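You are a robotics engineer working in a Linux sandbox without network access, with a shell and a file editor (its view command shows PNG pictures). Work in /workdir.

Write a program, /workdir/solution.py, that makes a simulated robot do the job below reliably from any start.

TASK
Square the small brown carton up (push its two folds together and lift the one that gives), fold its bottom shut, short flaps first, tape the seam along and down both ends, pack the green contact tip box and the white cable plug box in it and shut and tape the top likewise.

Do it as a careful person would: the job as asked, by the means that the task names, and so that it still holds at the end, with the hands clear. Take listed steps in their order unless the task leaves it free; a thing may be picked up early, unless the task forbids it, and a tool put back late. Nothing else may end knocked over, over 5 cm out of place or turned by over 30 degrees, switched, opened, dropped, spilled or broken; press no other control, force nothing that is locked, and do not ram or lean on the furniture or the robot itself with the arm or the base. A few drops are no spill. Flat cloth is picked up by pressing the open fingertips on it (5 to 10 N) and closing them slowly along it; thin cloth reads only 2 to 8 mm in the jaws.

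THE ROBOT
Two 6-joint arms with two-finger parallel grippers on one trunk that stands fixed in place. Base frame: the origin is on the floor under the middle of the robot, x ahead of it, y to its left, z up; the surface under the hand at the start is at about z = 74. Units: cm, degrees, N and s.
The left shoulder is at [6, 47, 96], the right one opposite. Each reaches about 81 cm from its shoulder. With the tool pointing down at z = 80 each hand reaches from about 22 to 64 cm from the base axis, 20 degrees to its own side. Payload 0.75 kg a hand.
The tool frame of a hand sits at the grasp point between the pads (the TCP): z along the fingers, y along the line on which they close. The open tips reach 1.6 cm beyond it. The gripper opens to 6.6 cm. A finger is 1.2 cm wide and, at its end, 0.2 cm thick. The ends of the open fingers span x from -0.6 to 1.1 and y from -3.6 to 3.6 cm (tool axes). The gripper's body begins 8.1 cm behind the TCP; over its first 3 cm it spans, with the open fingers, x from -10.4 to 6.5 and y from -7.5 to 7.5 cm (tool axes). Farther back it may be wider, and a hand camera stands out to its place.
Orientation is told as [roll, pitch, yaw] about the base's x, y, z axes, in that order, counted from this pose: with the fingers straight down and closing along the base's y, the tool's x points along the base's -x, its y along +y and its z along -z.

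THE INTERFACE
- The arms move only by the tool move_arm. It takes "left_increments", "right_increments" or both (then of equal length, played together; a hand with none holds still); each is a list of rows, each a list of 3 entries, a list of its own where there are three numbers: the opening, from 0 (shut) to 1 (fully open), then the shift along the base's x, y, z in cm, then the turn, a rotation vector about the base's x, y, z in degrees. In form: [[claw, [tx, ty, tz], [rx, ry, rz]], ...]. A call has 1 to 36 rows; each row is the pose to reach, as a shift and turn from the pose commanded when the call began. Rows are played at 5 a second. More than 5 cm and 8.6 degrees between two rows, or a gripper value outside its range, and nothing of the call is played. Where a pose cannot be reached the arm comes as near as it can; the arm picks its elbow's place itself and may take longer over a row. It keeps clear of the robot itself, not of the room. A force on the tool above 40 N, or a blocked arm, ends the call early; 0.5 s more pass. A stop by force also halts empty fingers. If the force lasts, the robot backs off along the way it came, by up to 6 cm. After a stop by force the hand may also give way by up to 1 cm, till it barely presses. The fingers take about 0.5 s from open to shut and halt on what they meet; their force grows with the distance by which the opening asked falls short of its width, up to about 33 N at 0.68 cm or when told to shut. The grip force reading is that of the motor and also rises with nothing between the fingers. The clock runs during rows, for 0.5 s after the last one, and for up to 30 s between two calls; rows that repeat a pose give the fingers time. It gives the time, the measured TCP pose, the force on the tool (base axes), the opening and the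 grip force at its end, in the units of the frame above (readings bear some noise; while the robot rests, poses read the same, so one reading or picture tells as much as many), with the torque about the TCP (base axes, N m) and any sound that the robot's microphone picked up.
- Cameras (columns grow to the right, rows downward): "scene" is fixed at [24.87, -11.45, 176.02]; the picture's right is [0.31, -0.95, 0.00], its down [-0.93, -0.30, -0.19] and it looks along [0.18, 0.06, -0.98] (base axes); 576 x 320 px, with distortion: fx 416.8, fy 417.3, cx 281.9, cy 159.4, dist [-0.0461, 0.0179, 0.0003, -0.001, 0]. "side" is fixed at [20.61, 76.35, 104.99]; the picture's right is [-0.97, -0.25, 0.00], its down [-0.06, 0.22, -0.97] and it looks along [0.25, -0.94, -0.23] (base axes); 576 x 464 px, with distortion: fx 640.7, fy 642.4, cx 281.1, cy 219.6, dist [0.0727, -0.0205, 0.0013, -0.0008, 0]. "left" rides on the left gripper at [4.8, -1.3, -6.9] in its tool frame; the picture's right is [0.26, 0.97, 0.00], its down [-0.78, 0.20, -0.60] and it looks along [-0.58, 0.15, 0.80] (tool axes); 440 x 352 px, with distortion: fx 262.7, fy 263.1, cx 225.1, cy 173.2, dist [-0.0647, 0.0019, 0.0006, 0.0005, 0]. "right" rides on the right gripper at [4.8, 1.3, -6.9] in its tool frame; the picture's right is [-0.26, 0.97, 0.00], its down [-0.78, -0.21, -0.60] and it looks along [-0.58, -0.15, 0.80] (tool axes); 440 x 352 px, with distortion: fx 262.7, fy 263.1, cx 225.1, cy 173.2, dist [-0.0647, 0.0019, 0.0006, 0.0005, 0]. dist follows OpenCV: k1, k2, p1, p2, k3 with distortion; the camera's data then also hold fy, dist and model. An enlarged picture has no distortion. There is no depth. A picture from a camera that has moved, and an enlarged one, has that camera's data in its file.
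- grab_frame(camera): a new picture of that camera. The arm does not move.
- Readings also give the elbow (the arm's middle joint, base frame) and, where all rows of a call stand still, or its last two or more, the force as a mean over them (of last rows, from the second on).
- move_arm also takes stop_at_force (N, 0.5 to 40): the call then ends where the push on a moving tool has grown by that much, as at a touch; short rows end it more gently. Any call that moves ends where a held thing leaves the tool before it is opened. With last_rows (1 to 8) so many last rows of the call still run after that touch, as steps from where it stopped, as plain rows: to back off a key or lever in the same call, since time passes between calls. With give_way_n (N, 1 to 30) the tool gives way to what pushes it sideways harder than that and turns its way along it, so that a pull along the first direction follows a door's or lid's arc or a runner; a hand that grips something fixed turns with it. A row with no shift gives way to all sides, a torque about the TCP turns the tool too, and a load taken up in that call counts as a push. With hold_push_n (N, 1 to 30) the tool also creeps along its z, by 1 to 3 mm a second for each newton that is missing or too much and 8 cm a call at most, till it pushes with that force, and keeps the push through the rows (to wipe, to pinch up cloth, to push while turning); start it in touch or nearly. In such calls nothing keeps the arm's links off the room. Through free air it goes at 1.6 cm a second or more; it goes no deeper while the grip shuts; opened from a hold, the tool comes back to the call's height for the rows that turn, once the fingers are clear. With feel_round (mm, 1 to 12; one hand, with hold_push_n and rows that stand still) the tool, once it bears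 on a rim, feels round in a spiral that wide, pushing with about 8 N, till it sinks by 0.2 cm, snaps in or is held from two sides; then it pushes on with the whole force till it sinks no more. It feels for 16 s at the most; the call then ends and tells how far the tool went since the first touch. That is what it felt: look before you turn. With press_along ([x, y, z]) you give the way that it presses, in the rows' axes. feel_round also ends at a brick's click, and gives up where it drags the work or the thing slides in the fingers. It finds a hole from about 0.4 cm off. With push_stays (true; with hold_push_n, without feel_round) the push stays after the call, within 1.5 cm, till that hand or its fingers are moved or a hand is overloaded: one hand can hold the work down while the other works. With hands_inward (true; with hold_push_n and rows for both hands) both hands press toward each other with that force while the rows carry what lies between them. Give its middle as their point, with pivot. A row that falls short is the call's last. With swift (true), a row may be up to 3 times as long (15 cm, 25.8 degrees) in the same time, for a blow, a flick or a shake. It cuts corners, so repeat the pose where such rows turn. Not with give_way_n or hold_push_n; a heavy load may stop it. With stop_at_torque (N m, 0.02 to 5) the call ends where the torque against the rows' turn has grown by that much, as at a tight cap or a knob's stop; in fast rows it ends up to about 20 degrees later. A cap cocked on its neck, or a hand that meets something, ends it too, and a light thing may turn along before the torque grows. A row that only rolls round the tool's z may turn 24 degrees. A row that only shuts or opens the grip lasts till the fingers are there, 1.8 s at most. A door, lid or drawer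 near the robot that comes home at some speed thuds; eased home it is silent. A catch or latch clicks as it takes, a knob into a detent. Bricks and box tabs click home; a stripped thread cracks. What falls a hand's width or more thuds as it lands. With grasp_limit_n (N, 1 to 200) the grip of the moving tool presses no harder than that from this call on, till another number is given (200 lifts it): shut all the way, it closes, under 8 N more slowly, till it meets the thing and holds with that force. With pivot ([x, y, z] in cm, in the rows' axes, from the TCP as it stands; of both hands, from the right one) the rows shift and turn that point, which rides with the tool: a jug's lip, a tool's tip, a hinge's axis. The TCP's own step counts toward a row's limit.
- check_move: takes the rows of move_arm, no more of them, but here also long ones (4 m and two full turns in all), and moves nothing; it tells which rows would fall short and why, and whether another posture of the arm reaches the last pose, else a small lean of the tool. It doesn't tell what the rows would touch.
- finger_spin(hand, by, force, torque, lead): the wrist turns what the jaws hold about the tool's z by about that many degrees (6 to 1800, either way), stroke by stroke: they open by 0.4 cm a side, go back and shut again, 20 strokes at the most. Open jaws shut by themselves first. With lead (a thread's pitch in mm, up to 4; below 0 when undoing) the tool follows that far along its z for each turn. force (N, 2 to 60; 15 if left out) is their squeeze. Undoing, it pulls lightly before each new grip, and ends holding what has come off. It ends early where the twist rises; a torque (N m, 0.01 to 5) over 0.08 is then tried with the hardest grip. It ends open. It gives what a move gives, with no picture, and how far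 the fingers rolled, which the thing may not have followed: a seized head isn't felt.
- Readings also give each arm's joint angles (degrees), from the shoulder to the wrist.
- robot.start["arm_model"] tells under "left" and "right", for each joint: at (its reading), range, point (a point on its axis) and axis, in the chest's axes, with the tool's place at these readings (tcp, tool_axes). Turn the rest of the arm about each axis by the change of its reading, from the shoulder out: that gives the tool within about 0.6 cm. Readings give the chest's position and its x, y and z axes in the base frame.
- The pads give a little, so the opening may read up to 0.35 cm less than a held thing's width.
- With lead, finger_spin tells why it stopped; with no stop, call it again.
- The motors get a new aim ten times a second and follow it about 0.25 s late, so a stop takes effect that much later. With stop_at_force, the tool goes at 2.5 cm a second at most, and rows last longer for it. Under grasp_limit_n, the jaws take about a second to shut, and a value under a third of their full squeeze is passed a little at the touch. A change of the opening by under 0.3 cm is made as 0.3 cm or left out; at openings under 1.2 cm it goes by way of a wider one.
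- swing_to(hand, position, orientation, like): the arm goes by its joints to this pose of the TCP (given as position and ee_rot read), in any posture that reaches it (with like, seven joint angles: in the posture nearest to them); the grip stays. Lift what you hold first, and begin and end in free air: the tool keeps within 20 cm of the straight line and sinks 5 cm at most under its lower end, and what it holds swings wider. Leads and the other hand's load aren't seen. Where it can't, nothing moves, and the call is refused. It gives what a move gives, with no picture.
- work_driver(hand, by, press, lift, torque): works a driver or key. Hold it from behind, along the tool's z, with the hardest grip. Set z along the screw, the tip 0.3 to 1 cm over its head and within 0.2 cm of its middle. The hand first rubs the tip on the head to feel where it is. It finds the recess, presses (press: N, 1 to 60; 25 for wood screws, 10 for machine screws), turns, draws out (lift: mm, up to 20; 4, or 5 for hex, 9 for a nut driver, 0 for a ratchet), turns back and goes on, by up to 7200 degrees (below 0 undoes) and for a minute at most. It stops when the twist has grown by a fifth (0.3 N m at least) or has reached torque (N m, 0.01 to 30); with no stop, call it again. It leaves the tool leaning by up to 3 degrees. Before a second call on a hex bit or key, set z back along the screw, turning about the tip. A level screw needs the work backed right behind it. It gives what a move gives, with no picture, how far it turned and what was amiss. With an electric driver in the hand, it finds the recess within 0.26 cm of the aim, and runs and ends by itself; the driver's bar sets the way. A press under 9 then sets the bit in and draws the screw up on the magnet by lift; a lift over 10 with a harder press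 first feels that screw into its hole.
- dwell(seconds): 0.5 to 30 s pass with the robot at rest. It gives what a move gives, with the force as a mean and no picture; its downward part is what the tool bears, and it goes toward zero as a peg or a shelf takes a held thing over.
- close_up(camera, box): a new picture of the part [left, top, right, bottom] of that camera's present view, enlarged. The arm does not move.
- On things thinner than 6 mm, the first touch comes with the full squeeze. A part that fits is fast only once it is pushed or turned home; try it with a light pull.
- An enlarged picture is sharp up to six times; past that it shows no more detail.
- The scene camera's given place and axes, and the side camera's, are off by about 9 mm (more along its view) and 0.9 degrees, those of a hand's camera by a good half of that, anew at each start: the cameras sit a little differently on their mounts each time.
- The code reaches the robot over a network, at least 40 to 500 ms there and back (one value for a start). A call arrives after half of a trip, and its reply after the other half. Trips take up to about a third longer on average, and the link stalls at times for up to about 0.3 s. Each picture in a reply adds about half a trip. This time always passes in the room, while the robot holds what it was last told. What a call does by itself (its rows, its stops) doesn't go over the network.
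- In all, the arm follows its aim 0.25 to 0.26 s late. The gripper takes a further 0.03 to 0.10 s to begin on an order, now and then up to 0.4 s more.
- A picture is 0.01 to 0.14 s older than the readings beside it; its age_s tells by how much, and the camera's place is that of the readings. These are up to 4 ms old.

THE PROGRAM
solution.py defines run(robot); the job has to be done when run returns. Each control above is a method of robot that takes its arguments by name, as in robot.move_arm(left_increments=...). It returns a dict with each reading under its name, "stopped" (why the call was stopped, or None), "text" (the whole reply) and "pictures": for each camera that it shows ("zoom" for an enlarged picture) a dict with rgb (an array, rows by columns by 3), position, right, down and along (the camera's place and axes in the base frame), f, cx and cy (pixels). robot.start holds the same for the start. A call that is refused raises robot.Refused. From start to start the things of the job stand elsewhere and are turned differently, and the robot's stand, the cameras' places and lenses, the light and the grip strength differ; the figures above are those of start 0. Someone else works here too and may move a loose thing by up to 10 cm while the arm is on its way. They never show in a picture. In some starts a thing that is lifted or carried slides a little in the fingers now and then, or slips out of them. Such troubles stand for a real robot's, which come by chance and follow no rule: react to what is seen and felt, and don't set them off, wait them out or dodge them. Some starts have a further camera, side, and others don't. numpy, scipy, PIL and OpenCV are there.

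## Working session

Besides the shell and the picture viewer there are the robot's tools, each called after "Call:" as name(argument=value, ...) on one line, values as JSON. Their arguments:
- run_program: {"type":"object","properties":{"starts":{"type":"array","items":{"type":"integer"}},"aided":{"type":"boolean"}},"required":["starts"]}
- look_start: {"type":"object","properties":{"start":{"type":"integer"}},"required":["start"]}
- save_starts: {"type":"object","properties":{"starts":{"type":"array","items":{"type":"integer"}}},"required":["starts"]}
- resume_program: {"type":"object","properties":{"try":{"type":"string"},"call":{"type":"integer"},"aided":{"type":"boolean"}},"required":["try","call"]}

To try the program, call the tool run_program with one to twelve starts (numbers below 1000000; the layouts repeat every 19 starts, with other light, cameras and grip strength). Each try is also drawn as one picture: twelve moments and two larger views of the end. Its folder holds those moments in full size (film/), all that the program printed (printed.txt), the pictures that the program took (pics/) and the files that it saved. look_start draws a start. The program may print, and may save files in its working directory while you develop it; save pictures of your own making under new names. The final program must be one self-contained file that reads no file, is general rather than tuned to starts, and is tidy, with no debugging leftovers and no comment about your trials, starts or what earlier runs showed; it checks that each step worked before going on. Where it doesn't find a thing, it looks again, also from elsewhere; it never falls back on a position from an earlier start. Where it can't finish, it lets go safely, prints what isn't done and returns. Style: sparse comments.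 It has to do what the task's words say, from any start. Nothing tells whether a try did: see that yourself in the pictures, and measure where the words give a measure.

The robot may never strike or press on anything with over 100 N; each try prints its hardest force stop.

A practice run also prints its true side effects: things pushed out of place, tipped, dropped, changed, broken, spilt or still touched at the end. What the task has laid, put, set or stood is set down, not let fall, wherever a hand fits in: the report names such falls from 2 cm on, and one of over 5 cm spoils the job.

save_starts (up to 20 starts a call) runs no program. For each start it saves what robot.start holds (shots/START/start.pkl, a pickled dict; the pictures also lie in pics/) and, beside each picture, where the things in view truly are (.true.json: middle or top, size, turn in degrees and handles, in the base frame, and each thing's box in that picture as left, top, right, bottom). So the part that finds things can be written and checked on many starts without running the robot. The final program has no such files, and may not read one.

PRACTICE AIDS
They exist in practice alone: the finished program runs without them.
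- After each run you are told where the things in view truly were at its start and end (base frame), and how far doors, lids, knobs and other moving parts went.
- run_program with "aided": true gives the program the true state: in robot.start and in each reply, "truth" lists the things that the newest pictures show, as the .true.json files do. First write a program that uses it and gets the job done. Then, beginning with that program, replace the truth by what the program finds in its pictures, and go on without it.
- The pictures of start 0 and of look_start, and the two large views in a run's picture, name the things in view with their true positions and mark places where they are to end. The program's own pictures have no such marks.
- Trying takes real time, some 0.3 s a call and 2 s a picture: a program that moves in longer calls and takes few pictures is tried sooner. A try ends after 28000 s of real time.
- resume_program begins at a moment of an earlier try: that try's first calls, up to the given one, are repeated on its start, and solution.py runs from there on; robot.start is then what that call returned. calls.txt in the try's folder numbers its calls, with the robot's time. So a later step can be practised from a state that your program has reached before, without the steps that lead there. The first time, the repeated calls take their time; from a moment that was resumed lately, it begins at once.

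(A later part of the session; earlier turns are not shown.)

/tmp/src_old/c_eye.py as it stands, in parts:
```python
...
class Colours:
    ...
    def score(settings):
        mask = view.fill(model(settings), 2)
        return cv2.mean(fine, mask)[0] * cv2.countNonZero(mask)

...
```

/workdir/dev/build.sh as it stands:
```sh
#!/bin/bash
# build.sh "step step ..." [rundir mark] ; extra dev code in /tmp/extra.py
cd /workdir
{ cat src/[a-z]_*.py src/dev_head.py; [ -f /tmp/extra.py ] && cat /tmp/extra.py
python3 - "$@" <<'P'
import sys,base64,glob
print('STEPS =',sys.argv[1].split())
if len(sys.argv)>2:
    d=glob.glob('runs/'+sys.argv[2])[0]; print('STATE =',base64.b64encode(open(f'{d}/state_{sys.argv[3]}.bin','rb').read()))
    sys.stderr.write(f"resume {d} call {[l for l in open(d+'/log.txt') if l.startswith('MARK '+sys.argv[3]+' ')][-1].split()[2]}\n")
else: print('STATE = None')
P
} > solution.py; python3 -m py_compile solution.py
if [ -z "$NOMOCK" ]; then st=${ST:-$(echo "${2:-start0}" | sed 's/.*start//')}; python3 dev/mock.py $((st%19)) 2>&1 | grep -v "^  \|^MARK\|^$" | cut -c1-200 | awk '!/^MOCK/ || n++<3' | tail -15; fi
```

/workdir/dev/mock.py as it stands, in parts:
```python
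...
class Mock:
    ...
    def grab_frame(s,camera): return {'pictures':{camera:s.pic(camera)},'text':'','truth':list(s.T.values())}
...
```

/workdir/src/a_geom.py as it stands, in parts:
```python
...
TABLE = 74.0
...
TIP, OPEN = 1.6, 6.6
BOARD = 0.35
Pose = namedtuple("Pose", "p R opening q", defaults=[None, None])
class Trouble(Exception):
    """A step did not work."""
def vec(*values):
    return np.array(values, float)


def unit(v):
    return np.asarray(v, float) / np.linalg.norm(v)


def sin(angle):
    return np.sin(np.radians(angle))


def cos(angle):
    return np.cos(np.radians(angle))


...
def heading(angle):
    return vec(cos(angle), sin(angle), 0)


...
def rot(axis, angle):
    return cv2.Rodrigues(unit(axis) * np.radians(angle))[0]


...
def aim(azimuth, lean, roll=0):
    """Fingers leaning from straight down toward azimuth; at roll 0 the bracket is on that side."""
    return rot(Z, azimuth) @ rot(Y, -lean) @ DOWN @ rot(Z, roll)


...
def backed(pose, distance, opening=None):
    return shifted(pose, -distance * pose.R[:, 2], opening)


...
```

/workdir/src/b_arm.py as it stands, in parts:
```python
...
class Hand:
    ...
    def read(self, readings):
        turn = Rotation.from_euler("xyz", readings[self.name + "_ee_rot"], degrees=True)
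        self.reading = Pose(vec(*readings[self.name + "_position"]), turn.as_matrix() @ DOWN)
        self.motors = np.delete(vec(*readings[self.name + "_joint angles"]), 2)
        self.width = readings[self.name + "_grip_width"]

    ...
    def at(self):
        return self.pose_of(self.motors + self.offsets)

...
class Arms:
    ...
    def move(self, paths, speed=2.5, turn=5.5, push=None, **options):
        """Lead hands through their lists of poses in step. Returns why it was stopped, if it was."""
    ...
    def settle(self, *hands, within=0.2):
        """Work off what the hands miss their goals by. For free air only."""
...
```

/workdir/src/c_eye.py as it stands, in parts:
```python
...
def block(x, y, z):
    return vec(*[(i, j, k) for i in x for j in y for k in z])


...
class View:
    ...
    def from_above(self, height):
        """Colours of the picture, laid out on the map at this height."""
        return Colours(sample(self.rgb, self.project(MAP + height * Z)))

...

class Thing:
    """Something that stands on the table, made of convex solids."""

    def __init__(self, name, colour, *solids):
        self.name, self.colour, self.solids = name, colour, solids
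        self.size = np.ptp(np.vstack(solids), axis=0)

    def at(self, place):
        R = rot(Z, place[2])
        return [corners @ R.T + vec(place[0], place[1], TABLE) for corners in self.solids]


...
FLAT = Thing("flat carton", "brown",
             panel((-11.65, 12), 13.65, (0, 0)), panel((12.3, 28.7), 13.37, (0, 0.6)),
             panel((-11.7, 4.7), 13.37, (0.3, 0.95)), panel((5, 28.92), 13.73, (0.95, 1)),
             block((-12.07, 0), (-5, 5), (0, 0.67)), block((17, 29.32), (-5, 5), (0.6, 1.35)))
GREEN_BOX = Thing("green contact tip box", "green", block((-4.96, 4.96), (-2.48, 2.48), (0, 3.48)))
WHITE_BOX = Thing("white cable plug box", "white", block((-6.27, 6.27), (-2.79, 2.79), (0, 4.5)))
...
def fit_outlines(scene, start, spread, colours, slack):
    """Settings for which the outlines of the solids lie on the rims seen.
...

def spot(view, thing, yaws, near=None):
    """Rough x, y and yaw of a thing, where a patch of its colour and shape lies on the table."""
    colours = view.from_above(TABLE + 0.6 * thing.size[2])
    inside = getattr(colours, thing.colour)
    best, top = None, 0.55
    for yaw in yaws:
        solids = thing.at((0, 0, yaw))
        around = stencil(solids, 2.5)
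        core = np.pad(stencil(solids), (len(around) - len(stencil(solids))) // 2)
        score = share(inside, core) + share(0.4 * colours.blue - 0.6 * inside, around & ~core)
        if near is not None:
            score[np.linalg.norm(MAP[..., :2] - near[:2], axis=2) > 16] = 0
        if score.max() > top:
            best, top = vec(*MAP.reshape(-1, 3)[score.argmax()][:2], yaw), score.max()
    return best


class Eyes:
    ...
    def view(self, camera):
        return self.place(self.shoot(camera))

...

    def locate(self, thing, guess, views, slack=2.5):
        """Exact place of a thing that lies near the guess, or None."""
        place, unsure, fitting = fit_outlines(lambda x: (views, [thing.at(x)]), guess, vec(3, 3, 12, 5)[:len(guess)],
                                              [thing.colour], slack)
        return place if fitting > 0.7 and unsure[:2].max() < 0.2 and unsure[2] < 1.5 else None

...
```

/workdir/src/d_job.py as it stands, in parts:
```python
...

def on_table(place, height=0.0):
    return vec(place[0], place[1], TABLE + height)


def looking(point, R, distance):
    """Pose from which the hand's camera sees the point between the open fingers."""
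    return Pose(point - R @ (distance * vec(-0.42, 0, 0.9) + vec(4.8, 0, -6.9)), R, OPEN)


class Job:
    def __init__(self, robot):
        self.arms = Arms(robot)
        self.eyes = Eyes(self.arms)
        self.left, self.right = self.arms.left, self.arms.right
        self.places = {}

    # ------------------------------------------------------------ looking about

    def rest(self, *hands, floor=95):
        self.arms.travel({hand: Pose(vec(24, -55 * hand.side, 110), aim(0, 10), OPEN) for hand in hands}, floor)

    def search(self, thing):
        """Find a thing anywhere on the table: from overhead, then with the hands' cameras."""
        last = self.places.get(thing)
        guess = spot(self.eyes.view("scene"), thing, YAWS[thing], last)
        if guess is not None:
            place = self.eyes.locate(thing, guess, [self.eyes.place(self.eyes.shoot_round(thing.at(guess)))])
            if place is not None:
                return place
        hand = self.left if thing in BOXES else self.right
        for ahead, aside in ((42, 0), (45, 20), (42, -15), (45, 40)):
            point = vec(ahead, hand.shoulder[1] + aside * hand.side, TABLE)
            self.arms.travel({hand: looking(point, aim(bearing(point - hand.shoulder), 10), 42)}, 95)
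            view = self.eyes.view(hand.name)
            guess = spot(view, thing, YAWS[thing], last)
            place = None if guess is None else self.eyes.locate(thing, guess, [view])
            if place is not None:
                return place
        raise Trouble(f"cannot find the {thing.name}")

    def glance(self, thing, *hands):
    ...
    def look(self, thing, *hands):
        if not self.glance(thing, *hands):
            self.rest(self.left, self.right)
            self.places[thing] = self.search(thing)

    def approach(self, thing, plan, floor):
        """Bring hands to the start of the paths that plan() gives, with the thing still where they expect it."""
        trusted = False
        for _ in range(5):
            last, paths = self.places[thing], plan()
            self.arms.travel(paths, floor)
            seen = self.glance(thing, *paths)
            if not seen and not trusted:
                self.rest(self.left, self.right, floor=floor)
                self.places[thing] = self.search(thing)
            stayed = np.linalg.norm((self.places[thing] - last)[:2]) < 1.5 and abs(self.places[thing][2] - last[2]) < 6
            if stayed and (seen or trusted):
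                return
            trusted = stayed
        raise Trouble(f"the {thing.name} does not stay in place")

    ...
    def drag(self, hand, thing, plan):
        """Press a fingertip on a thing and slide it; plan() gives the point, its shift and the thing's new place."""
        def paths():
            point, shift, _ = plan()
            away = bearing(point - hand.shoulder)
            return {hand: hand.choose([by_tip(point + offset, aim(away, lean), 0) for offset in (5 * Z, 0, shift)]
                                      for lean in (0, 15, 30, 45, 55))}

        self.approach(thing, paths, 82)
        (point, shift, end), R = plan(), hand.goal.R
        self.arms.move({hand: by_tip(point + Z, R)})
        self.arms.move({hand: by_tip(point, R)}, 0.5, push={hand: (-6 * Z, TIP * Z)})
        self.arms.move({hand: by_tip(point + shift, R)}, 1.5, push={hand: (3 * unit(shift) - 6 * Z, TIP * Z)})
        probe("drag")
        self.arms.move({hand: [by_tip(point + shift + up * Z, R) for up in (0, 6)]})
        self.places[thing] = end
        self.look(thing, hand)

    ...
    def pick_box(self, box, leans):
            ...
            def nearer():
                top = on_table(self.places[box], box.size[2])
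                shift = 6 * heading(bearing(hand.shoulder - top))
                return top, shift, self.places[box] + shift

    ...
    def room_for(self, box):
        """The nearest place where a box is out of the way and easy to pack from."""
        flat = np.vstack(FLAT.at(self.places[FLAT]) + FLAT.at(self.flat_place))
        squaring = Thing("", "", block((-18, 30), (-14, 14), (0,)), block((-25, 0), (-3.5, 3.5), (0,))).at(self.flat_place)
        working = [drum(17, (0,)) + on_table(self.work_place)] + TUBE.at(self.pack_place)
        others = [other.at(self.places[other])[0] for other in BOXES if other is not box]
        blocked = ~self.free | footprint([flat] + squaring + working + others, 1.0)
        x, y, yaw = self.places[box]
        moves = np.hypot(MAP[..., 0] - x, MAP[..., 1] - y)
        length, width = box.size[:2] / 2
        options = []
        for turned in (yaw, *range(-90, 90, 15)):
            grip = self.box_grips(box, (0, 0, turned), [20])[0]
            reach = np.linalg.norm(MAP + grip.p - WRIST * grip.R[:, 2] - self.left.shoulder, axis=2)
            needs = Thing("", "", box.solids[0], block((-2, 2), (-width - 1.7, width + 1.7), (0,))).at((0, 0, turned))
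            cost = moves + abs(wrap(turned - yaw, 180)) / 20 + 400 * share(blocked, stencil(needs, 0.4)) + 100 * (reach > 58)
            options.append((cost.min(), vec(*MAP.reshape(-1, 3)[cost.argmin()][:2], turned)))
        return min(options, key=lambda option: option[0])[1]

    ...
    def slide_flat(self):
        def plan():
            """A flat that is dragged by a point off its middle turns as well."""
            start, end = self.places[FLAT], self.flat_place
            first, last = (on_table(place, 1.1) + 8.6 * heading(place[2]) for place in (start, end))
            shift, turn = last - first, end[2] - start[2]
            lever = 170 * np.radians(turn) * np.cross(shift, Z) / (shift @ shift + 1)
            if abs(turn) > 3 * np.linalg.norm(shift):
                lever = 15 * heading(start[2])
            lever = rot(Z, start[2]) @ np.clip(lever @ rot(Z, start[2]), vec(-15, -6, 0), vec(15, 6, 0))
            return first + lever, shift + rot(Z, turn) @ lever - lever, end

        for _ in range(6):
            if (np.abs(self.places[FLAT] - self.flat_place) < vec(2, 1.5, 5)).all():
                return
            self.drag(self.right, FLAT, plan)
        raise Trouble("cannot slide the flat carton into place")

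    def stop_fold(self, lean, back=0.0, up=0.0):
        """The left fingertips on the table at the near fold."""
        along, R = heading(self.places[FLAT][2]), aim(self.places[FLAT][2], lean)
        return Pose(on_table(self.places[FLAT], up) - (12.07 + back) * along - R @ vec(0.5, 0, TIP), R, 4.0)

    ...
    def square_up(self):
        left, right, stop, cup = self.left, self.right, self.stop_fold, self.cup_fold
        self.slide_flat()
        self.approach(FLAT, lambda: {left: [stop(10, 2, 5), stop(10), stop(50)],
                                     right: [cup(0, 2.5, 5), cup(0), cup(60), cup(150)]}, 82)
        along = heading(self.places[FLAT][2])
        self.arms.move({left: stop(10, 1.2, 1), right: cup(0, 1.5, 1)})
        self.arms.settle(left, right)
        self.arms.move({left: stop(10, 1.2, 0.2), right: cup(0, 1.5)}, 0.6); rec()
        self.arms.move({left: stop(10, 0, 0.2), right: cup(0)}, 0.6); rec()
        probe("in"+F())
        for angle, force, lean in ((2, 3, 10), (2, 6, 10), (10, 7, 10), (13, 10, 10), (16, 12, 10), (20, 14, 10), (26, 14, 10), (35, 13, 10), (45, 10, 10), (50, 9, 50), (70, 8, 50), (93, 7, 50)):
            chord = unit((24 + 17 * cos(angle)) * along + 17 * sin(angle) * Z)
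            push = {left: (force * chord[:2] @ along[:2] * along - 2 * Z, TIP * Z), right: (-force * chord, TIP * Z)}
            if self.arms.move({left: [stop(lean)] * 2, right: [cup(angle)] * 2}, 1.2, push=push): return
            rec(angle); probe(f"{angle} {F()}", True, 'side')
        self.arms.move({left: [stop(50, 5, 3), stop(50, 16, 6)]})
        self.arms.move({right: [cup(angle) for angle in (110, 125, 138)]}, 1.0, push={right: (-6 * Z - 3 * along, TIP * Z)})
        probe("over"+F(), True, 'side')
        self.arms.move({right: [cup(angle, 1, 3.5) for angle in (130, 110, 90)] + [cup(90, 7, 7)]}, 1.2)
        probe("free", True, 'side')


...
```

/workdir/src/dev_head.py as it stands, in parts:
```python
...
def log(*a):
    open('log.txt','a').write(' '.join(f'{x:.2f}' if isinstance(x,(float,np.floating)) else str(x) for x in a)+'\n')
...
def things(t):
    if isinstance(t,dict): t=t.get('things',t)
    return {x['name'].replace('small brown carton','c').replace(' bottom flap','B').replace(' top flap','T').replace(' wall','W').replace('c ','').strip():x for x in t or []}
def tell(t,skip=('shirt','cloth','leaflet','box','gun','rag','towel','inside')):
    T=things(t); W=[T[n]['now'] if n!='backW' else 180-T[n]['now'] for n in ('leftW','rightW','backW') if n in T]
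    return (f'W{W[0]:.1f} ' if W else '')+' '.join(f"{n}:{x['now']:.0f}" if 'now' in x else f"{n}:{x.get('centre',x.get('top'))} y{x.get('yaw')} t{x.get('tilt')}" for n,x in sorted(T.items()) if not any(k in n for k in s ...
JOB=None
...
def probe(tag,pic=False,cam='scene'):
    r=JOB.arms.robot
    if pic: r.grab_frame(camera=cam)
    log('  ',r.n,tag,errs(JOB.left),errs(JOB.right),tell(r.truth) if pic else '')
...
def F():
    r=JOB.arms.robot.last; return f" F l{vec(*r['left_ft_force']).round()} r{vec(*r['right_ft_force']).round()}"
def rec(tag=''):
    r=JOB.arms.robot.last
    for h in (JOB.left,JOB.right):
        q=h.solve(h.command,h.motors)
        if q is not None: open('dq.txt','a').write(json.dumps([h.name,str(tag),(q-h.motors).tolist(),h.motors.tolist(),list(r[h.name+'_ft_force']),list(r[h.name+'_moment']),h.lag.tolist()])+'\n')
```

Call:
resume_program(try="044_start0", call=76, aided=true)

```text
start 0: the program ran to its end; ended at 247 s after 109 calls; force stops 1, the hardest at 40 N; side effects: none; picture: runs/048_start0/film.png
truly, at the start (base frame, cm): small brown carton middle [46.1, -7.1, 74.2], turned -90.0 degrees; green contact tip box middle [40.8, 17.8, 75.7], turned 77.0 degrees; small brown carton inside top [41.7, -7.1, 82.8], turned -90.0 degrees; white cable plug box middle [56.5, 21.0, 76.2], turned -20.0 degrees; small brown carton left bottom flap middle [37.1, -3.7, 74.9], turned to 0.0 degrees (shut 90.0, open 0.0); small brown carton left wall middle [46.1, -3.6, 74.9], turned to 2.0 degrees (shut 90.0, open 0.0); small brown carton front bottom flap middle [36.8, -7.2, 74.2], turned to 0.0 degrees (shut 90.0, open 0.0); small brown carton back bottom flap middle [36.9, -24.2, 75.2], turned to 0.0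 degrees (shut 90.0, open 0.0); small brown carton left top flap middle [55.1, -3.5, 74.9], turned to 0.0 degrees (shut 90.0, open 0.0); folded orange t-shirt middle [51.0, 46.6, 76.9], turned -89.0 degrees; folded orange t-shirt middle [51.6, 45.8, 74.9], turned -91.0 degrees; small brown carton back wall middle [46.3, -24.1, 75.2], turned to 178.0 degrees (shut 90.0, open 0.0); small brown carton front top flap middle [55.5, -7.1, 74.2], turned to 0.0 degrees (shut 90.0, open 0.0)
truly, at the end (base frame, cm): small brown carton middle [40.7, -13.6, 74.2], turned -86.0 degrees; green contact tip box middle [35.4, 23.9, 75.7], turned 77.0 degrees; small brown carton inside top [36.3, -13.9, 82.8], turned -86.0 degrees; white cable plug box middle [53.0, 21.6, 76.2], turned -14.0 degrees; red tape gun middle [46.1, -54.4, 76.9], turned 8.0 degrees; small brown carton right wall middle [42.1, -34.1, 74.5], turned to 2.0 degrees (shut 90.0, open 0.0); small brown carton left wall middle [40.5, -10.1, 74.9], turned to 2.0 degrees (shut 90.0, open 0.0); small brown carton back wall middle [41.9, -30.5, 75.2], turned to 178.0 degrees (shut 90.0, open 0.0); small brown carton left top flap middle [49.4, -9.5, 74.9], turned to 0.0 degrees (shut 90.0, open 0.0); small brown carton left bottom flap middle [31.5, -10.7, 74.9], turned to 0.0 degrees (shut 90.0, open 0.0); small brown carton back top flap middle [51.2, -29.9, 75.1], turned to 0.2 degrees (shut 90.0, open 0.0); small brown carton back bottom flap middle [32.5, -31.2, 75.1], turned to 0.2 degrees (shut 90.0, open 0.0); small brown carton front top flap middle [50.1, -12.9, 74.2], turned to 0.1 degrees (shut 90.0, open 0.0); small brown carton front bottom flap middle [31.3, -14.2, 74.2], turned to 0.1 degrees (shut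 90.0, open 0.0); lens cloth middle [76.4, -61.6, 75.7], its own corners [[75.1, -51.6, 74.1], [80.9, -58.2, 74.1], [70.3, -71.4, 74.1], [73.0, -70.1, 76.9]], 20% lying open; carton leaflet middle [75.2, -23.2, 87.3], turned -93.0 degrees
truly, parts that move: small brown carton left bottom flap turns from 90 (shut) to 0 (open) degrees: 0 at the start, 0 to 0 on the way, 0 at the end; small brown carton left wall turns from 90 (shut) to 0 (open) degrees: 2 at the start, 2 to 16.2 on the way, 2 at the end; small brown carton front bottom flap turns from 90 (shut) to 0 (open) degrees: 0 at the start, 0 to 0.1 on the way, 0.1 at the end; small brown carton back bottom flap turns from 90 (shut) to 0 (open) degrees: 0 at the start, 0 to 0.2 on the way, 0.2 at the end; small brown carton left top flap turns from 90 (shut) to 0 (open) degrees: 0 at the start, 0 to 0 on the way, 0 at the end; small brown carton back wall turns from 90 (shut) to 0 (open) degrees: 178 at the start, 163.8 to 178 on the way, 178 at the end; small brown carton front top flap turns from 90 (shut) to 0 (open) degrees: 0 at the start, 0 to 0.1 on the way, 0.1 at the end; small brown carton back top flap turns from 90 (shut) to 0 (open) degrees: 0 at the start, 0 to 0.2 on the way, 0.2 at the end
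```

```bash
cd /workdir && cat runs/048*/log.txt | cut -c1-200
```

```text
  see 79 flat  [ 42.3   -5.79 -89.38] [ 0.2  -0.29 -0.38]
13 -15  | 15,-12 W8.4 t1 lz0.13 | 21,-16 W12.9 t0 lz0.05 | 26,-21 W16.2 t0 lz0.05
  see 94 flat  [ 41.8   -6.34 -89.  ] [-0.1  -0.24  0.  ]
20 -15  | 11,-1 W2.0 t0 lz0.12 | 4,0 W2.0 t0 lz0.35 | 4,2 W2.0 t0 lz0.50
  see 111 flat  [ 41.71 -10.11 -87.64] [ 0.01 -0.31  0.36]
  see 114 flat  [ 41.85 -10.13 -88.31] [ 0.15 -0.33 -0.31]
13 20  | 23,-8 W8.7 t1 lz0.08 | 19,-14 W13.8 t0 lz0.10 | 22,-18 W15.9 t0 lz0.06
  see 131 flat  [ 41.36 -10.59 -88.17] [ 0.06 -0.29 -0.17]
  >> 135 stopped in row 3 (left hand): the force on the tool passed its limit at 40 N (the readings are from after the stop); the commanded pose is now the measured one
20 20  | 13,-8 W2.8 t5 lz0.76 | 4,0 W2.0 t0 lz1.34 | 3,-0 W2.0 t0 lz1.67
  see 148 flat  [ 41.2   -8.98 -87.56] [ 0.1  -0.18 -0.56]
  see 151 flat  [ 41.1   -9.   -87.52] [ 0.   -0.2  -0.52]
5 -15  | 7,-0 W2.0 t0 lz-0.03 | 5,-0 W2.0 t0 lz0.05 | 0,-0 W2.0 t1 lz0.47
  see 168 flat  [ 40.83 -13.17 -86.25] [ 0.03 -0.27 -0.25]
  see 171 flat  [ 40.86 -13.2  -86.3 ] [ 0.06 -0.3  -0.3 ]
13 -25  | 14,-11 W10.8 t0 lz0.04 | 25,-15 W12.9 t0 lz0.10 | 29,-20 W15.2 t0 lz0.09
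MARK exp 185
```

```bash
cd /workdir
python3 - <<'P'
p='/workdir/src/d_job.py'; s=open(p).read()
i=s.index("        self.arms.move({left: stop(10, 1.2, 1)"); j=s.index("        self.arms.move({left: [stop(50, 5, 3)")
s=s[:i]+'''        self.arms.move({left: stop(10, 0.8, 1), right: cup(0, 1.2, 1)})
        self.arms.settle(left, right)
        self.arms.move({left: stop(10, 0.8), right: cup(0, 1.2)}, 0.6)
        self.places[FLAT] = self.places[FLAT] - 0.8 * along
        self.arms.move({left: [stop(10)] * 2}, push={left: (-4 * Z, TIP * Z)})
        probe("in"+F())
        for angle, force, lean in ((2, 6, 10), (8, 11, 10), (20, 13, 10), (35, 12, 10), (45, 10, 10), (50, 9, 50), (70, 8, 50), (93, 7, 50)):
            chord = unit((24 + 17 * cos(angle)) * along + 17 * sin(angle) * Z)
            push = {left: (0.7 * force * along - 4 * Z, TIP * Z), right: (-force * chord, TIP * Z)}
            if self.arms.move({left: [stop(lean)] * 2, right: [cup(angle)] * 2}, 1.2, push=push): return
            rec(angle); probe(f"{angle} {F()}", True, 'side')
'''+s[j:]
open(p,'w').write(s)
P
rm /tmp/extra.py; dev/build.sh "square_up" 044_start0 slide_flat
```

```text
== 0 rows 192resume runs/044_start0 call 76
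```

Call:
resume_program(try="044_start0", call=76, aided=true)

```text
start 0: the program ran to its end; ended at 171 s after 21 calls; force stops 0; side effects: sp carton left is still touched; sp carton right is still touched; picture: runs/049_start0/film.png
truly, at the start (base frame, cm): small brown carton middle [46.1, -7.1, 74.2], turned -90.0 degrees; green contact tip box middle [40.8, 17.8, 75.7], turned 77.0 degrees; small brown carton inside top [41.7, -7.1, 82.8], turned -90.0 degrees; white cable plug box middle [56.5, 21.0, 76.2], turned -20.0 degrees; small brown carton left bottom flap middle [37.1, -3.7, 74.9], turned to 0.0 degrees (shut 90.0, open 0.0); small brown carton left wall middle [46.1, -3.6, 74.9], turned to 2.0 degrees (shut 90.0, open 0.0); small brown carton front bottom flap middle [36.8, -7.2, 74.2], turned to 0.0 degrees (shut 90.0, open 0.0); small brown carton back bottom flap middle [36.9, -24.2, 75.2], turned to 0.0 degrees (shut 90.0, open 0.0); small brown carton left top flap middle [55.1, -3.5, 74.9], turned to 0.0 degrees (shut 90.0, open 0.0); folded orange t-shirt middle [51.0, 46.6, 76.9], turned -89.0 degrees; folded orange t-shirt middle [51.6, 45.8, 74.9], turned -91.0 degrees; small brown carton back wall middle [46.3, -24.1, 75.2], turned to 178.0 degrees (shut 90.0, open 0.0); small brown carton front top flap middle [55.5, -7.1, 74.2], turned to 0.0 degrees (shut 90.0, open 0.0)
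truly, at the end (base frame, cm): small brown carton middle [42.5, -3.1, 80.6], turned -89.0 degrees; green contact tip box middle [35.4, 23.9, 75.7], turned 77.0 degrees; small brown carton inside top [38.0, 1.5, 87.9], turned -89.0 degrees; white cable plug box middle [53.0, 21.6, 76.2], turned -14.0 degrees; small brown carton back wall middle [42.7, -16.9, 90.6], turned to 178.0 degrees (shut 90.0, open 0.0); small brown carton right bottom flap middle [33.8, -20.3, 92.0], turned to -0.0 degrees (shut 90.0, open 0.0); small brown carton left wall middle [42.4, 0.2, 79.3], turned to 2.0 degrees (shut 90.0, open 0.0); small brown carton back bottom flap middle [33.3, -17.0, 90.6], turned to 0.0 degrees (shut 90.0, open 0.0); small brown carton back top flap middle [52.1, -16.7, 90.6], turned to 0.0 degrees (shut 90.0, open 0.0); small brown carton left bottom flap middle [33.4, 0.1, 79.3], turned to 0.1 degrees (shut 90.0, open 0.0); small brown carton left top flap middle [51.4, 0.4, 79.3], turned to 0.1 degrees (shut 90.0, open 0.0); small brown carton front bottom flap middle [33.1, -3.3, 80.6], turned to -0.0 degrees (shut 90.0, open 0.0); small brown carton front top flap middle [51.9, -3.0, 80.6], turned to 0.0 degrees (shut 90.0, open 0.0); carton leaflet middle [75.2, -23.2, 87.3], turned -93.0 degrees; red tape gun middle [46.1, -54.4, 76.9], turned 8.0 degrees; folded orange t-shirt middle [51.6, 45.8, 74.9], turned -91.0 degrees
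truly, parts that move: small brown carton left bottom flap turns from 90 (shut) to 0 (open) degrees: 0 at the start, 0 to 0.1 on the way, 0.1 at the end; small brown carton left wall turns from 90 (shut) to 0 (open) degrees: 2 at the start, 2 to 2 on the way, 2 at the end; small brown carton front bottom flap turns from 90 (shut) to 0 (open) degrees: 0 at the start, 0 to 0.1 on the way, -0 at the end; small brown carton back bottom flap turns from 90 (shut) to 0 (open) degrees: 0 at the start, 0 to 0 on the way, 0 at the end; small brown carton left top flap turns from 90 (shut) to 0 (open) degrees: 0 at the start, 0 to 0.1 on the way, 0.1 at the end; small brown carton back wall turns from 90 (shut) to 0 (open) degrees: 178 at the start, 178 to 178 on the way, 178 at the end; small brown carton front top flap turns from 90 (shut) to 0 (open) degrees: 0 at the start, 0 to 0.1 on the way, 0 at the end; small brown carton back top flap turns from 90 (shut) to 0 (open) degrees: 0 at the start, 0 to 0 on the way, 0 at the end
```

```bash
cd /workdir && cat runs/049*/log.txt | cut -c1-200
```

```text
  see 79 flat  [ 42.16  -5.76 -89.54] [ 0.06 -0.26 -0.54]
   84 in F l[-6.  8. 14.] r[-1. -0.  2.] l[ 0.08 -0.23  0.08] r[-0.23  0.01 -0.09] 
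   86 2  F l[-2. 10. 12.] r[ 0. -9. -5.] l[ 0.33 -0.04  0.03] r[-0.   -0.54 -0.23] W2.0 c:[42.2, -5.3, 74.2] y-89.0 t0
   88 8  F l[-6. 20. 10.] r[  0. -14.  -4.] l[ 0.5  -0.02  0.02] r[ 0.05 -0.49 -0.16] W2.0 c:[42.3, -5.3, 74.8] y-89.0 t3
   90 20  F l[-5. 19. 10.] r[ -1. -20.  -3.] l[0.52 0.   0.02] r[ 0.21 -1.   -0.28] W2.0 c:[42.4, -5.2, 75.7] y-89.0 t7
   92 35  F l[-1. 13. 12.] r[ -0. -27.   0.] l[0.57 0.05 0.02] r[ 0.8  -2.3  -0.31] W2.0 c:[42.5, -5.0, 76.8] y-88.0 t13
   94 45  F l[-2. 14. 12.] r[  0. -32.   6.] l[ 0.6   0.15 -0.03] r[ 1.16 -3.13  0.01] W2.0 c:[42.7, -4.8, 77.7] y-88.0 t17
   96 50  F l[ 1.  3. 11.] r[ 0. -4. -1.] l[ 0.23 -0.09  0.33] r[-0.04  0.37  0.2 ] W2.0 c:[42.1, -4.0, 79.8] y-89.0 t25
  >> 97 stopped in row 5 (right hand): the held thing left the tool; the commanded pose is now the measured one
MARK square_up 97
```

```bash
cd /workdir && cat > /tmp/extra.py <<'P'
def exp():
    self=JOB; left, right, stop = self.left, self.right, self.stop_fold
    def lift(h,k,back=0,up=0):
        kind,lean,dz=k
        along, R = heading(self.places[FLAT][2]), aim(self.places[FLAT][2] + 180, lean, 90*(kind=='cup'))
        fold = on_table(self.places[FLAT], up+dz) + (12.1 + back + np.sqrt(17**2-h*h)) * along + (h+1) * Z
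        if kind=='cup': return Pose(fold+R@vec(0,3.3*np.sign(R[2,1]),-.8),R,OPEN)
        return Pose(fold - R @ vec(-0.6, 0, .9), R, 5.0)
    for ll,k in ((10,('s',20,0)),(13,('cup',14,0)),(13,('s',20,-.25)),(13,('s',5,-.1)),(13,('s',20,.25)),(16,('s',12,0)),(7,('s',12,0)),(13,('cup',14,.35)),(13,('cup',30,0)),(13,('s',-10,-.2))):
        self.approach(FLAT, lambda: {left: [stop(ll, 2, 3), stop(ll)], right: [lift(0,k, 2.5, 3), lift(0,k)]}, 77)
        along = heading(self.places[FLAT][2])
        self.arms.move({left: stop(ll, .6, 1), right: lift(0,k, 1.2, 1)})
        self.arms.settle(left, right)
        self.arms.move({left: stop(ll, .6,0), right: lift(0,k, 1.2, 0)}, 0.6)
        self.places[FLAT] = self.places[FLAT] - 0.6 * along
        self.arms.move({left: [stop(ll)] * 2}, push={left: (-4 * Z, TIP * Z)})
        out=''
        for h, force in ((0,4),(1.5,6),(3,9),(3.5,16)):
            push = {left: (.7*force *along - 4 * Z, TIP * Z), right: (-force * along, TIP * Z)}
            if self.arms.move({left: [stop(ll)] * 2, right: [lift(h,k)] * 2}, 1.2, push=push): break
            if h>2:
                self.arms.robot.grab_frame(camera='side'); T=things(self.arms.robot.truth); r=self.arms.robot.last
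                out+=f" | {r['left_ft_force'][1]:.0f},{r['right_ft_force'][1]:.0f} {tell(self.arms.robot.truth).split()[0]} t{T['c']['tilt'] if 'c' in T else ''} lz{left.at.p[2]-left.goal.p[2]:.2f} r{(right.at.p-right.goal.p)[1:]}"
        log(ll,k,out)
        self.arms.move({left: [stop(ll)] * 2, right: [lift(0,k)] * 2}, 1.2, push={left:(2*along-2*Z,TIP*Z),right:(-2*along,TIP*Z)})
        self.arms.move({left: [stop(ll,1,.3),stop(ll,2,3)], right: [lift(0,k,1.5,.2),lift(0,k,2.5,3)]})
P
dev/build.sh "exp" 044_start0 slide_flat | grep -v "^1\|^7"
```

```text
== 0 rows 794resume runs/044_start0 call 76
```

Call:
resume_program(try="044_start0", call=76, aided=true)

```text
start 0: the program ran to its end; ended at 303 s after 156 calls; force stops 0; side effects: none; picture: runs/050_start0/film.png
truly, at the start (base frame, cm): small brown carton middle [46.1, -7.1, 74.2], turned -90.0 degrees; green contact tip box middle [40.8, 17.8, 75.7], turned 77.0 degrees; small brown carton inside top [41.7, -7.1, 82.8], turned -90.0 degrees; white cable plug box middle [56.5, 21.0, 76.2], turned -20.0 degrees; small brown carton left bottom flap middle [37.1, -3.7, 74.9], turned to 0.0 degrees (shut 90.0, open 0.0); small brown carton left wall middle [46.1, -3.6, 74.9], turned to 2.0 degrees (shut 90.0, open 0.0); small brown carton front bottom flap middle [36.8, -7.2, 74.2], turned to 0.0 degrees (shut 90.0, open 0.0); small brown carton back bottom flap middle [36.9, -24.2, 75.2], turned to 0.0 degrees (shut 90.0, open 0.0); small brown carton left top flap middle [55.1, -3.5, 74.9], turned to 0.0 degrees (shut 90.0, open 0.0); folded orange t-shirt middle [51.0, 46.6, 76.9], turned -89.0 degrees; folded orange t-shirt middle [51.6, 45.8, 74.9], turned -91.0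 degrees; small brown carton back wall middle [46.3, -24.1, 75.2], turned to 178.0 degrees (shut 90.0, open 0.0); small brown carton front top flap middle [55.5, -7.1, 74.2], turned to 0.0 degrees (shut 90.0, open 0.0)
truly, at the end (base frame, cm): small brown carton middle [42.0, -4.8, 74.2], turned -91.0 degrees; green contact tip box middle [35.4, 23.9, 75.7], turned 77.0 degrees; small brown carton inside top [37.6, -4.7, 82.8], turned -91.0 degrees; white cable plug box middle [53.0, 21.6, 76.2], turned -14.0 degrees; small brown carton right wall middle [41.5, -25.3, 74.5], turned to 2.0 degrees (shut 90.0, open 0.0); small brown carton left wall middle [42.1, -1.3, 74.9], turned to 2.0 degrees (shut 90.0, open 0.0); small brown carton left bottom flap middle [33.1, -1.1, 74.9], turned to -0.1 degrees (shut 90.0, open 0.0); small brown carton right bottom flap middle [32.5, -25.1, 74.5], turned to -0.0 degrees (shut 90.0, open 0.0); small brown carton left top flap middle [51.1, -1.5, 74.9], turned to 0.0 degrees (shut 90.0, open 0.0); small brown carton back wall middle [41.6, -21.8, 75.2], turned to 178.0 degrees (shut 90.0, open 0.0); small brown carton back bottom flap middle [32.2, -21.5, 75.1], turned to 0.1 degrees (shut 90.0, open 0.0); small brown carton back top flap middle [51.0, -22.0, 75.1], turned to 0.1 degrees (shut 90.0, open 0.0); small brown carton front bottom flap middle [32.7, -4.6, 74.2], turned to 0.2 degrees (shut 90.0, open 0.0); small brown carton front top flap middle [51.4, -5.1, 74.2], turned to 0.2 degrees (shut 90.0, open 0.0); red tape gun middle [46.1, -54.4, 76.9], turned 8.0 degrees; carton leaflet middle [75.2, -23.2, 87.3], turned -93.0 degrees
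truly, parts that move: small brown carton left bottom flap turns from 90 (shut) to 0 (open) degrees: 0 at the start, -0.1 to 0 on the way, -0.1 at the end; small brown carton left wall turns from 90 (shut) to 0 (open) degrees: 2 at the start, 2 to 16.2 on the way, 2 at the end; small brown carton front bottom flap turns from 90 (shut) to 0 (open) degrees: 0 at the start, 0 to 0.3 on the way, 0.2 at the end; small brown carton back bottom flap turns from 90 (shut) to 0 (open) degrees: 0 at the start, 0 to 0.1 on the way, 0.1 at the end; small brown carton left top flap turns from 90 (shut) to 0 (open) degrees: 0 at the start, 0 to 0 on the way, 0 at the end; small brown carton back wall turns from 90 (shut) to 0 (open) degrees: 178 at the start, 163.8 to 178 on the way, 178 at the end; small brown carton front top flap turns from 90 (shut) to 0 (open) degrees: 0 at the start, 0 to 0.2 on the way, 0.2 at the end; small brown carton back top flap turns from 90 (shut) to 0 (open) degrees: 0 at the start, 0 to 0.1 on the way, 0.1 at the end
```

```bash
cd /workdir && grep -v "  see" runs/050*/log.txt | cut -c1-200
```

```text
10 ('s', 20, 0)  | 15,-15 W2.1 t4 lz0.57 r[-0.69 -0.22] | 22,-22 W2.0 t5 lz0.58 r[-0.66  0.09]
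13 ('cup', 14, 0)  | 16,-16 W2.1 t4 lz0.42 r[-0.96  0.03] | 18,-23 W2.1 t5 lz0.51 r[-0.95  0.15]
13 ('s', 20, -0.25)  | 13,-9 W2.0 t4 lz0.04 r[-0.3   0.02] | 19,-15 W2.0 t4 lz0.11 r[-0.23  0.09]
13 ('s', 5, -0.1)  | 14,-14 W2.0 t4 lz0.41 r[-0.73  0.13] | 20,-22 W2.0 t5 lz0.41 r[-0.67  0.27]
13 ('s', 20, 0.25)  | 13,-9 W6.5 t2 lz0.09 r[-0.14  0.18] | 18,-16 W13.7 t0 lz0.06 r[0.02 0.35]
16 ('s', 12, 0)  | 13,-15 W2.1 t4 lz0.49 r[-0.66 -0.26] | 21,-21 W2.1 t5 lz0.48 r[-0.62 -0.09]
7 ('s', 12, 0)  | 14,-11 W2.0 t4 lz0.01 r[-0.51 -0.03] | 19,-19 W2.0 t5 lz0.06 r[-0.51  0.21]
13 ('cup', 14, 0.35)  | 12,-14 W2.0 t4 lz0.55 r[-0.56 -0.02] | 17,-22 W2.0 t5 lz0.54 r[-0.5   0.14]
13 ('cup', 30, 0)  | 16,-14 W2.0 t4 lz0.03 r[-0.62 -0.32] | 19,-16 W16.2 t0 lz0.08 r[-0.16  0.01]
13 ('s', -10, -0.2)  | 14,-12 W11.7 t0 lz0.07 r[-0.09 -0.04] | 17,-18 W14.1 t0 lz0.07 r[-0.04  0.12]
MARK exp 232
```

```bash
cd /workdir
python3 - <<'P'
p='/workdir/src/c_eye.py'; s=open(p).read()
i=s.index("class Thing:"); j=s.index("GREEN_BOX = ")
s=s[:i]+'''def on_table(place, height=0.0):
    return vec(place[0], place[1], TABLE + height)


class Thing:
    """Something made of convex solids. Its place is x, y and yaw, then any angles that its shape has."""

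    def __init__(self, name, colour, *solids):
        self.name, self.colour, self.solids = name, colour, solids
        self.size = np.ptp(np.vstack(solids), axis=0)

    def shape(self):
        return self.solids

    def at(self, place):
        return [corners @ rot(Z, place[2]).T + on_table(place) for corners in self.shape(*place[3:])]


def turned(corners, axis, angle, about):
    return (corners - about) @ rot(axis, angle).T + about


class Sleeve(Thing):
    """The carton lying on a long wall, from flat to square; its place is the middle of that wall."""

    def shape(self, angle=2):
        bottom, right, left, top, near_fold, far_fold = self.solids
        shift = 17 * vec(cos(angle) - cos(2), 0, sin(angle) - sin(2))
        return (bottom, turned(right, -Y, angle - 2, vec(12.15, 0, BOARD)), turned(left, -Y, angle - 2, vec(-11.95, 0, BOARD)),
                top + shift, near_fold, far_fold + shift)


class Carton(Thing):
    """The standing carton; x runs along it to the robot's right, y across it away from the robot."""

    def shape(self, far, near, short):
        top = self.size[2] * Z
        long_flap, short_flap = block((-11.85, 11.85), (8.5, 8.85), (0, 8.5)), block((12, 12.35), (-8.3, 8.3), (0, 8.3))
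        flaps = [turned(long_flap, X, far, 8.5 * Y), turned(long_flap, X, near, 8.5 * Y) * vec(1, -1, 1),
                 turned(short_flap, -Y, short, 12 * X), turned(short_flap, -Y, short, 12 * X) * vec(-1, 1, 1)]
        return [self.solids[0]] + [flap + top for flap in flaps]


def panel(x, half, z):
    return vec(*[(i, j, h + k) for i, h in zip(x, z) for j in (-half, half) for k in (0, BOARD)])


FLAT = Sleeve("flat carton", "brown",
              panel((-11.65, 12), 13.65, (0, 0)), panel((12.3, 28.7), 13.37, (0, 0.6)),
              panel((-11.7, 4.7), 13.37, (0.3, 0.95)), panel((5, 28.92), 13.73, (0.95, 1)),
              block((-12.07, 0), (-5, 5), (0, 0.67)), block((17, 29.32), (-5, 5), (0.6, 1.35)))
UPTURNED = Carton("carton", "brown", block((-12.35, 12.35), (-8.85, 8.85), (0, 18.65)))
UPRIGHT = Carton("carton", "brown", block((-12.35, 12.35), (-8.85, 8.85), (0, 10.7)))
'''+s[j:]
s=s.replace('''def spot(view, thing, yaws, near=None):
    """Rough x, y and yaw of a thing, where a patch of its colour and shape lies on the table."""
    colours = view.from_above(TABLE + 0.6 * thing.size[2])
''','''def spot(view, thing, yaws, near=None):
    """Rough place of a thing, where a patch of its colour and shape lies on the table."""
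    angles = () if near is None else near[3:]
    colours = view.from_above(TABLE + 0.6 * np.vstack(thing.shape(*angles))[:, 2].max())
''').replace("solids = thing.at((0, 0, yaw))\n        around","solids = thing.at((0, 0, yaw, *angles))\n        around").replace("[:2], yaw), score.max()","[:2], yaw, *angles), score.max()")
s=s.replace('''    def locate(self, thing, guess, views, slack=2.5):
        """Exact place of a thing that lies near the guess, or None."""
        place, unsure, fitting = fit_outlines(lambda x: (views, [thing.at(x)]), guess, vec(3, 3, 12, 5)[:len(guess)],
                                              [thing.colour], slack)''','''    def locate(self, thing, guess, views):
        """Exact place of a thing that lies near the guess, or None."""
        spread = vec(3, 3, 12, 12, 12, 12)[:len(guess)]
        place, unsure, fitting = fit_outlines(lambda x: (views, [thing.at(x)]), guess, spread, [thing.colour], 3)''')
open(p,'w').write(s)

p='/workdir/src/d_job.py'; s=open(p).read()
s=s.replace('''def on_table(place, height=0.0):
    return vec(place[0], place[1], TABLE + height)


''','')
s=s.replace("TUBE.at(self.pack_place)","UPRIGHT.at((*self.pack_place, 0, 0, 0))")
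s=s.replace("            miss = np.abs(self.places[FLAT] - self.flat_place)","            miss = np.abs(self.places[FLAT][:3] - self.flat_place)")
s=s.replace("if (np.abs(self.places[FLAT] - self.flat_place) <","if (np.abs(self.places[FLAT][:3] - self.flat_place) <")
i=s.index("    def stop_fold(self")
s=s[:i]+'''    def at_near_fold(self, angle, back=0.0, up=0.0):
        """The left fingertips stand on the table against the lower layer, and lean away as the wall rises."""
        x, y, yaw = self.places[FLAT][:3]
        lean = np.interp(angle, (35, 80), (13, 50))
        corner = on_table((x, y), up + 1.2 * sin(lean)) - (12.07 + back) * heading(yaw)
        return Pose(corner - aim(yaw, lean) @ vec(-0.6, 0, TIP), aim(yaw, lean), 4.0)

    def far_fold(self, angle):
        x, y, yaw = self.places[FLAT][:3]
        return on_table((x, y), 1 + 17 * sin(angle) - angle / 150) + (12.3 + 17 * cos(angle)) * heading(yaw)

    def over_far_fold(self, angle, back=0.0, up=0.0):
        """The right fingers overhang the fold, so that they push its upper layer."""
        yaw = self.places[FLAT][2]
        R = aim(yaw + 180, np.interp(angle, (10, 60), (-14, -22)))
        return Pose(self.far_fold(angle) + back * heading(yaw) + up * Z - R @ vec(-0.6, 0, 0.8), R, 5.0)

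    def round_far_fold(self, angle, back=0.0, opening=3.6):
        """The fold lies between the right fingers, on the lower one."""
        R = aim(self.places[FLAT][2] + 180, 38, 90)
        return Pose(self.far_fold(angle) + R @ vec(0, 1.5 * np.sign(R[2, 1]), -0.8 - back), R, opening)

    def raise_walls(self, far_hand, angles):
        """Push the two folds together and lift the far one."""
        along = heading(self.places[FLAT][2])
        for angle in angles:
            force = np.interp(angle, (2, 10, 30, 50, 90), (6, 11, 12, 9, 7))
            chord = unit((24 + 17 * cos(angle)) * along + 17 * sin(angle) * Z)
            push = {self.left: (0.7 * force * along - 4 * Z, TIP * Z), self.right: (-force * chord, TIP * Z)}
            if self.arms.move({self.left: [self.at_near_fold(angle)] * 2, self.right: [far_hand(angle)] * 2}, 1.2, push=push):
                break
            probe(f"{angle} {F()}", True, 'side')
            if (self.right.at.p - self.right.goal.p) @ along > 1.7:
                break
        return angle

    def set_stop(self, angle):
        """Stand the left fingertips just short of the near fold; the carton will slide up to them."""
        self.arms.move({self.left: self.at_near_fold(angle, 0.8, 1)})
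        self.arms.settle(self.left)
        self.places[FLAT][:2] -= 0.8 * heading(self.places[FLAT][2])[:2]
        self.arms.move({self.left: [self.at_near_fold(angle)] * 2}, 0.5, push={self.left: (-4 * Z, TIP * Z)})

    def break_open(self):
        left, right, near, far = self.left, self.right, self.at_near_fold, self.over_far_fold
        self.slide_flat()
        self.approach(FLAT, lambda: {left: [near(0, 2, 5), near(0), near(70)], right: [far(0, 3, 5), far(0), far(70)]}, 82)
        self.arms.move({right: far(0, 1.2, 1)})
        self.arms.settle(right)
        self.arms.move({right: far(0, 1.2)}, 0.6)
        self.set_stop(0)
        reached = self.raise_walls(far, (2, 8, 18, 32, 50, 70))
        rest = max(2, reached - 45)
        self.arms.move({right: [far(angle, 0.3) for angle in np.linspace(reached, rest, 4)] + [far(rest, 4, 1), far(rest, 6, 6)]}, 1.2)
        self.arms.move({left: [near(reached, 1, 0.5), near(reached, 4, 6)]})
        self.places[FLAT] = vec(*self.places[FLAT][:3], rest)

    def bend_over(self):
        """Take the walls well past square, as far as they go; the creases spring back to square."""
        left, right, near, far = self.left, self.right, self.at_near_fold, self.round_far_fold

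        def paths():
            angle = self.places[FLAT][3]
            return {left: [near(angle, 4, 5), near(angle), near(90)], right: [far(angle, 7, OPEN), far(angle), far(90), far(138)]}

        self.approach(FLAT, paths, 82)
        angle, along = self.places[FLAT][3], heading(self.places[FLAT][2])
        self.set_stop(angle)
        self.arms.move({right: [far(angle, 2, OPEN), far(angle, 0, OPEN)]}, 1.2)
        if self.raise_walls(far, np.linspace(angle + 5, 95, 5)) > 90:
            self.arms.move({left: [near(90, 4, 2), near(90, 17, 5)]})
            self.arms.move({right: [far(angle) for angle in (110, 125, 138, 138)]}, 1.0, push={right: (-7 * Z - 3 * along, TIP * Z)})
            probe("over" + F(), True, 'side')
            self.arms.move({right: [far(angle, 0.5, 5) for angle in (125, 110, 95, 85)]}, 1.2)
            self.places[FLAT][3] = 88
        self.arms.move({left: backed(left.goal, 3), right: backed(right.goal, 8, OPEN)})

    def square_up(self):
        self.places[FLAT] = vec(*self.places[FLAT][:3], 2)
        for _ in range(6):
            if self.places[FLAT][3] < 10:
                self.break_open()
            else:
                self.bend_over()
            probe("free", True, 'side')
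            self.look(FLAT, self.right)
            if self.places[FLAT][3] > 84:
                return
        raise Trouble("cannot square the carton up")
'''
s=s.replace("            self.places[thing] = end\n","            self.places[thing] = end\n").replace("        self.places[thing] = end\n        self.look(thing, hand)","        self.places[thing][:3] = end\n        self.look(thing, hand)")
s=s.replace("return top, shift, self.places[box] + shift","return top, shift, self.places[box] + shift").replace("            last, paths = self.places[thing], plan()","            last, paths = self.places[thing].copy(), plan()")
open(p,'w').write(s)
P
rm -f /tmp/extra.py; dev/build.sh "square_up" 044_start0 slide_flat
```

```text
== 0 rows 286
resume runs/044_start0 call 76
```

Call:
resume_program(try="044_start0", call=76, aided=true)

```text
start 0: the program ran to its end; ended at 226 s after 58 calls; force stops 0; side effects: none; picture: runs/051_start0/film.png
truly, at the start (base frame, cm): small brown carton middle [46.1, -7.1, 74.2], turned -90.0 degrees; green contact tip box middle [40.8, 17.8, 75.7], turned 77.0 degrees; small brown carton inside top [41.7, -7.1, 82.8], turned -90.0 degrees; white cable plug box middle [56.5, 21.0, 76.2], turned -20.0 degrees; small brown carton left bottom flap middle [37.1, -3.7, 74.9], turned to 0.0 degrees (shut 90.0, open 0.0); small brown carton left wall middle [46.1, -3.6, 74.9], turned to 2.0 degrees (shut 90.0, open 0.0); small brown carton front bottom flap middle [36.8, -7.2, 74.2], turned to 0.0 degrees (shut 90.0, open 0.0); small brown carton back bottom flap middle [36.9, -24.2, 75.2], turned to 0.0 degrees (shut 90.0, open 0.0); small brown carton left top flap middle [55.1, -3.5, 74.9], turned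 to 0.0 degrees (shut 90.0, open 0.0); folded orange t-shirt middle [51.0, 46.6, 76.9], turned -89.0 degrees; folded orange t-shirt middle [51.6, 45.8, 74.9], turned -91.0 degrees; small brown carton back wall middle [46.3, -24.1, 75.2], turned to 178.0 degrees (shut 90.0, open 0.0); small brown carton front top flap middle [55.5, -7.1, 74.2], turned to 0.0 degrees (shut 90.0, open 0.0)
truly, at the end (base frame, cm): small brown carton middle [42.3, 6.3, 74.2], turned -91.0 degrees; green contact tip box middle [35.4, 23.9, 75.7], turned 77.0 degrees; small brown carton inside top [37.8, 6.4, 82.8], turned -91.0 degrees; white cable plug box middle [53.0, 21.6, 76.2], turned -14.0 degrees; small brown carton back bottom flap middle [32.6, -9.0, 81.6], turned to 0.2 degrees (shut 90.0, open 0.0); small brown carton back wall middle [42.0, -9.2, 81.7], turned to 155.3 degrees (shut 90.0, open 0.0); small brown carton right bottom flap middle [32.9, -13.3, 77.7], turned to -0.1 degrees (shut 90.0, open 0.0); small brown carton right wall middle [41.9, -13.5, 77.7], turned to 24.7 degrees (shut 90.0, open 0.0); small brown carton back top flap middle [51.4, -9.3, 81.7], turned to 0.0 degrees (shut 90.0, open 0.0); small brown carton right top flap middle [50.9, -13.7, 77.7], turned to -0.0 degrees (shut 90.0, open 0.0); small brown carton front bottom flap middle [32.9, 6.5, 74.2], turned to 0.1 degrees (shut 90.0, open 0.0); small brown carton left bottom flap middle [33.4, 10.8, 78.1], turned to 0.1 degrees (shut 90.0, open 0.0); small brown carton left wall middle [42.4, 10.6, 78.1], turned to 24.7 degrees (shut 90.0, open 0.0); small brown carton front top flap middle [51.7, 6.1, 74.2], turned to 0.8 degrees (shut 90.0, open 0.0); small brown carton left top flap middle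 [51.4, 10.5, 78.1], turned to 0.4 degrees (shut 90.0, open 0.0); folded orange t-shirt middle [51.0, 46.6, 76.9], turned -89.0 degrees
truly, parts that move: small brown carton left bottom flap turns from 90 (shut) to 0 (open) degrees: 0 at the start, 0 to 0.1 on the way, 0.1 at the end; small brown carton left wall turns from 90 (shut) to 0 (open) degrees: 2 at the start, 2 to 90.1 on the way, 24.7 at the end; small brown carton front bottom flap turns from 90 (shut) to 0 (open) degrees: 0 at the start, 0 to 0.1 on the way, 0.1 at the end; small brown carton back bottom flap turns from 90 (shut) to 0 (open) degrees: 0 at the start, 0 to 0.2 on the way, 0.2 at the end; small brown carton left top flap turns from 90 (shut) to 0 (open) degrees: 0 at the start, 0 to 0.4 on the way, 0.4 at the end; small brown carton back wall turns from 90 (shut) to 0 (open) degrees: 178 at the start, 89.9 to 178 on the way, 155.3 at the end; small brown carton front top flap turns from 90 (shut) to 0 (open) degrees: 0 at the start, 0 to 0.8 on the way, 0.8 at the end; small brown carton back top flap turns from 90 (shut) to 0 (open) degrees: 0 at the start, 0 to 0 on the way, 0 at the end
```

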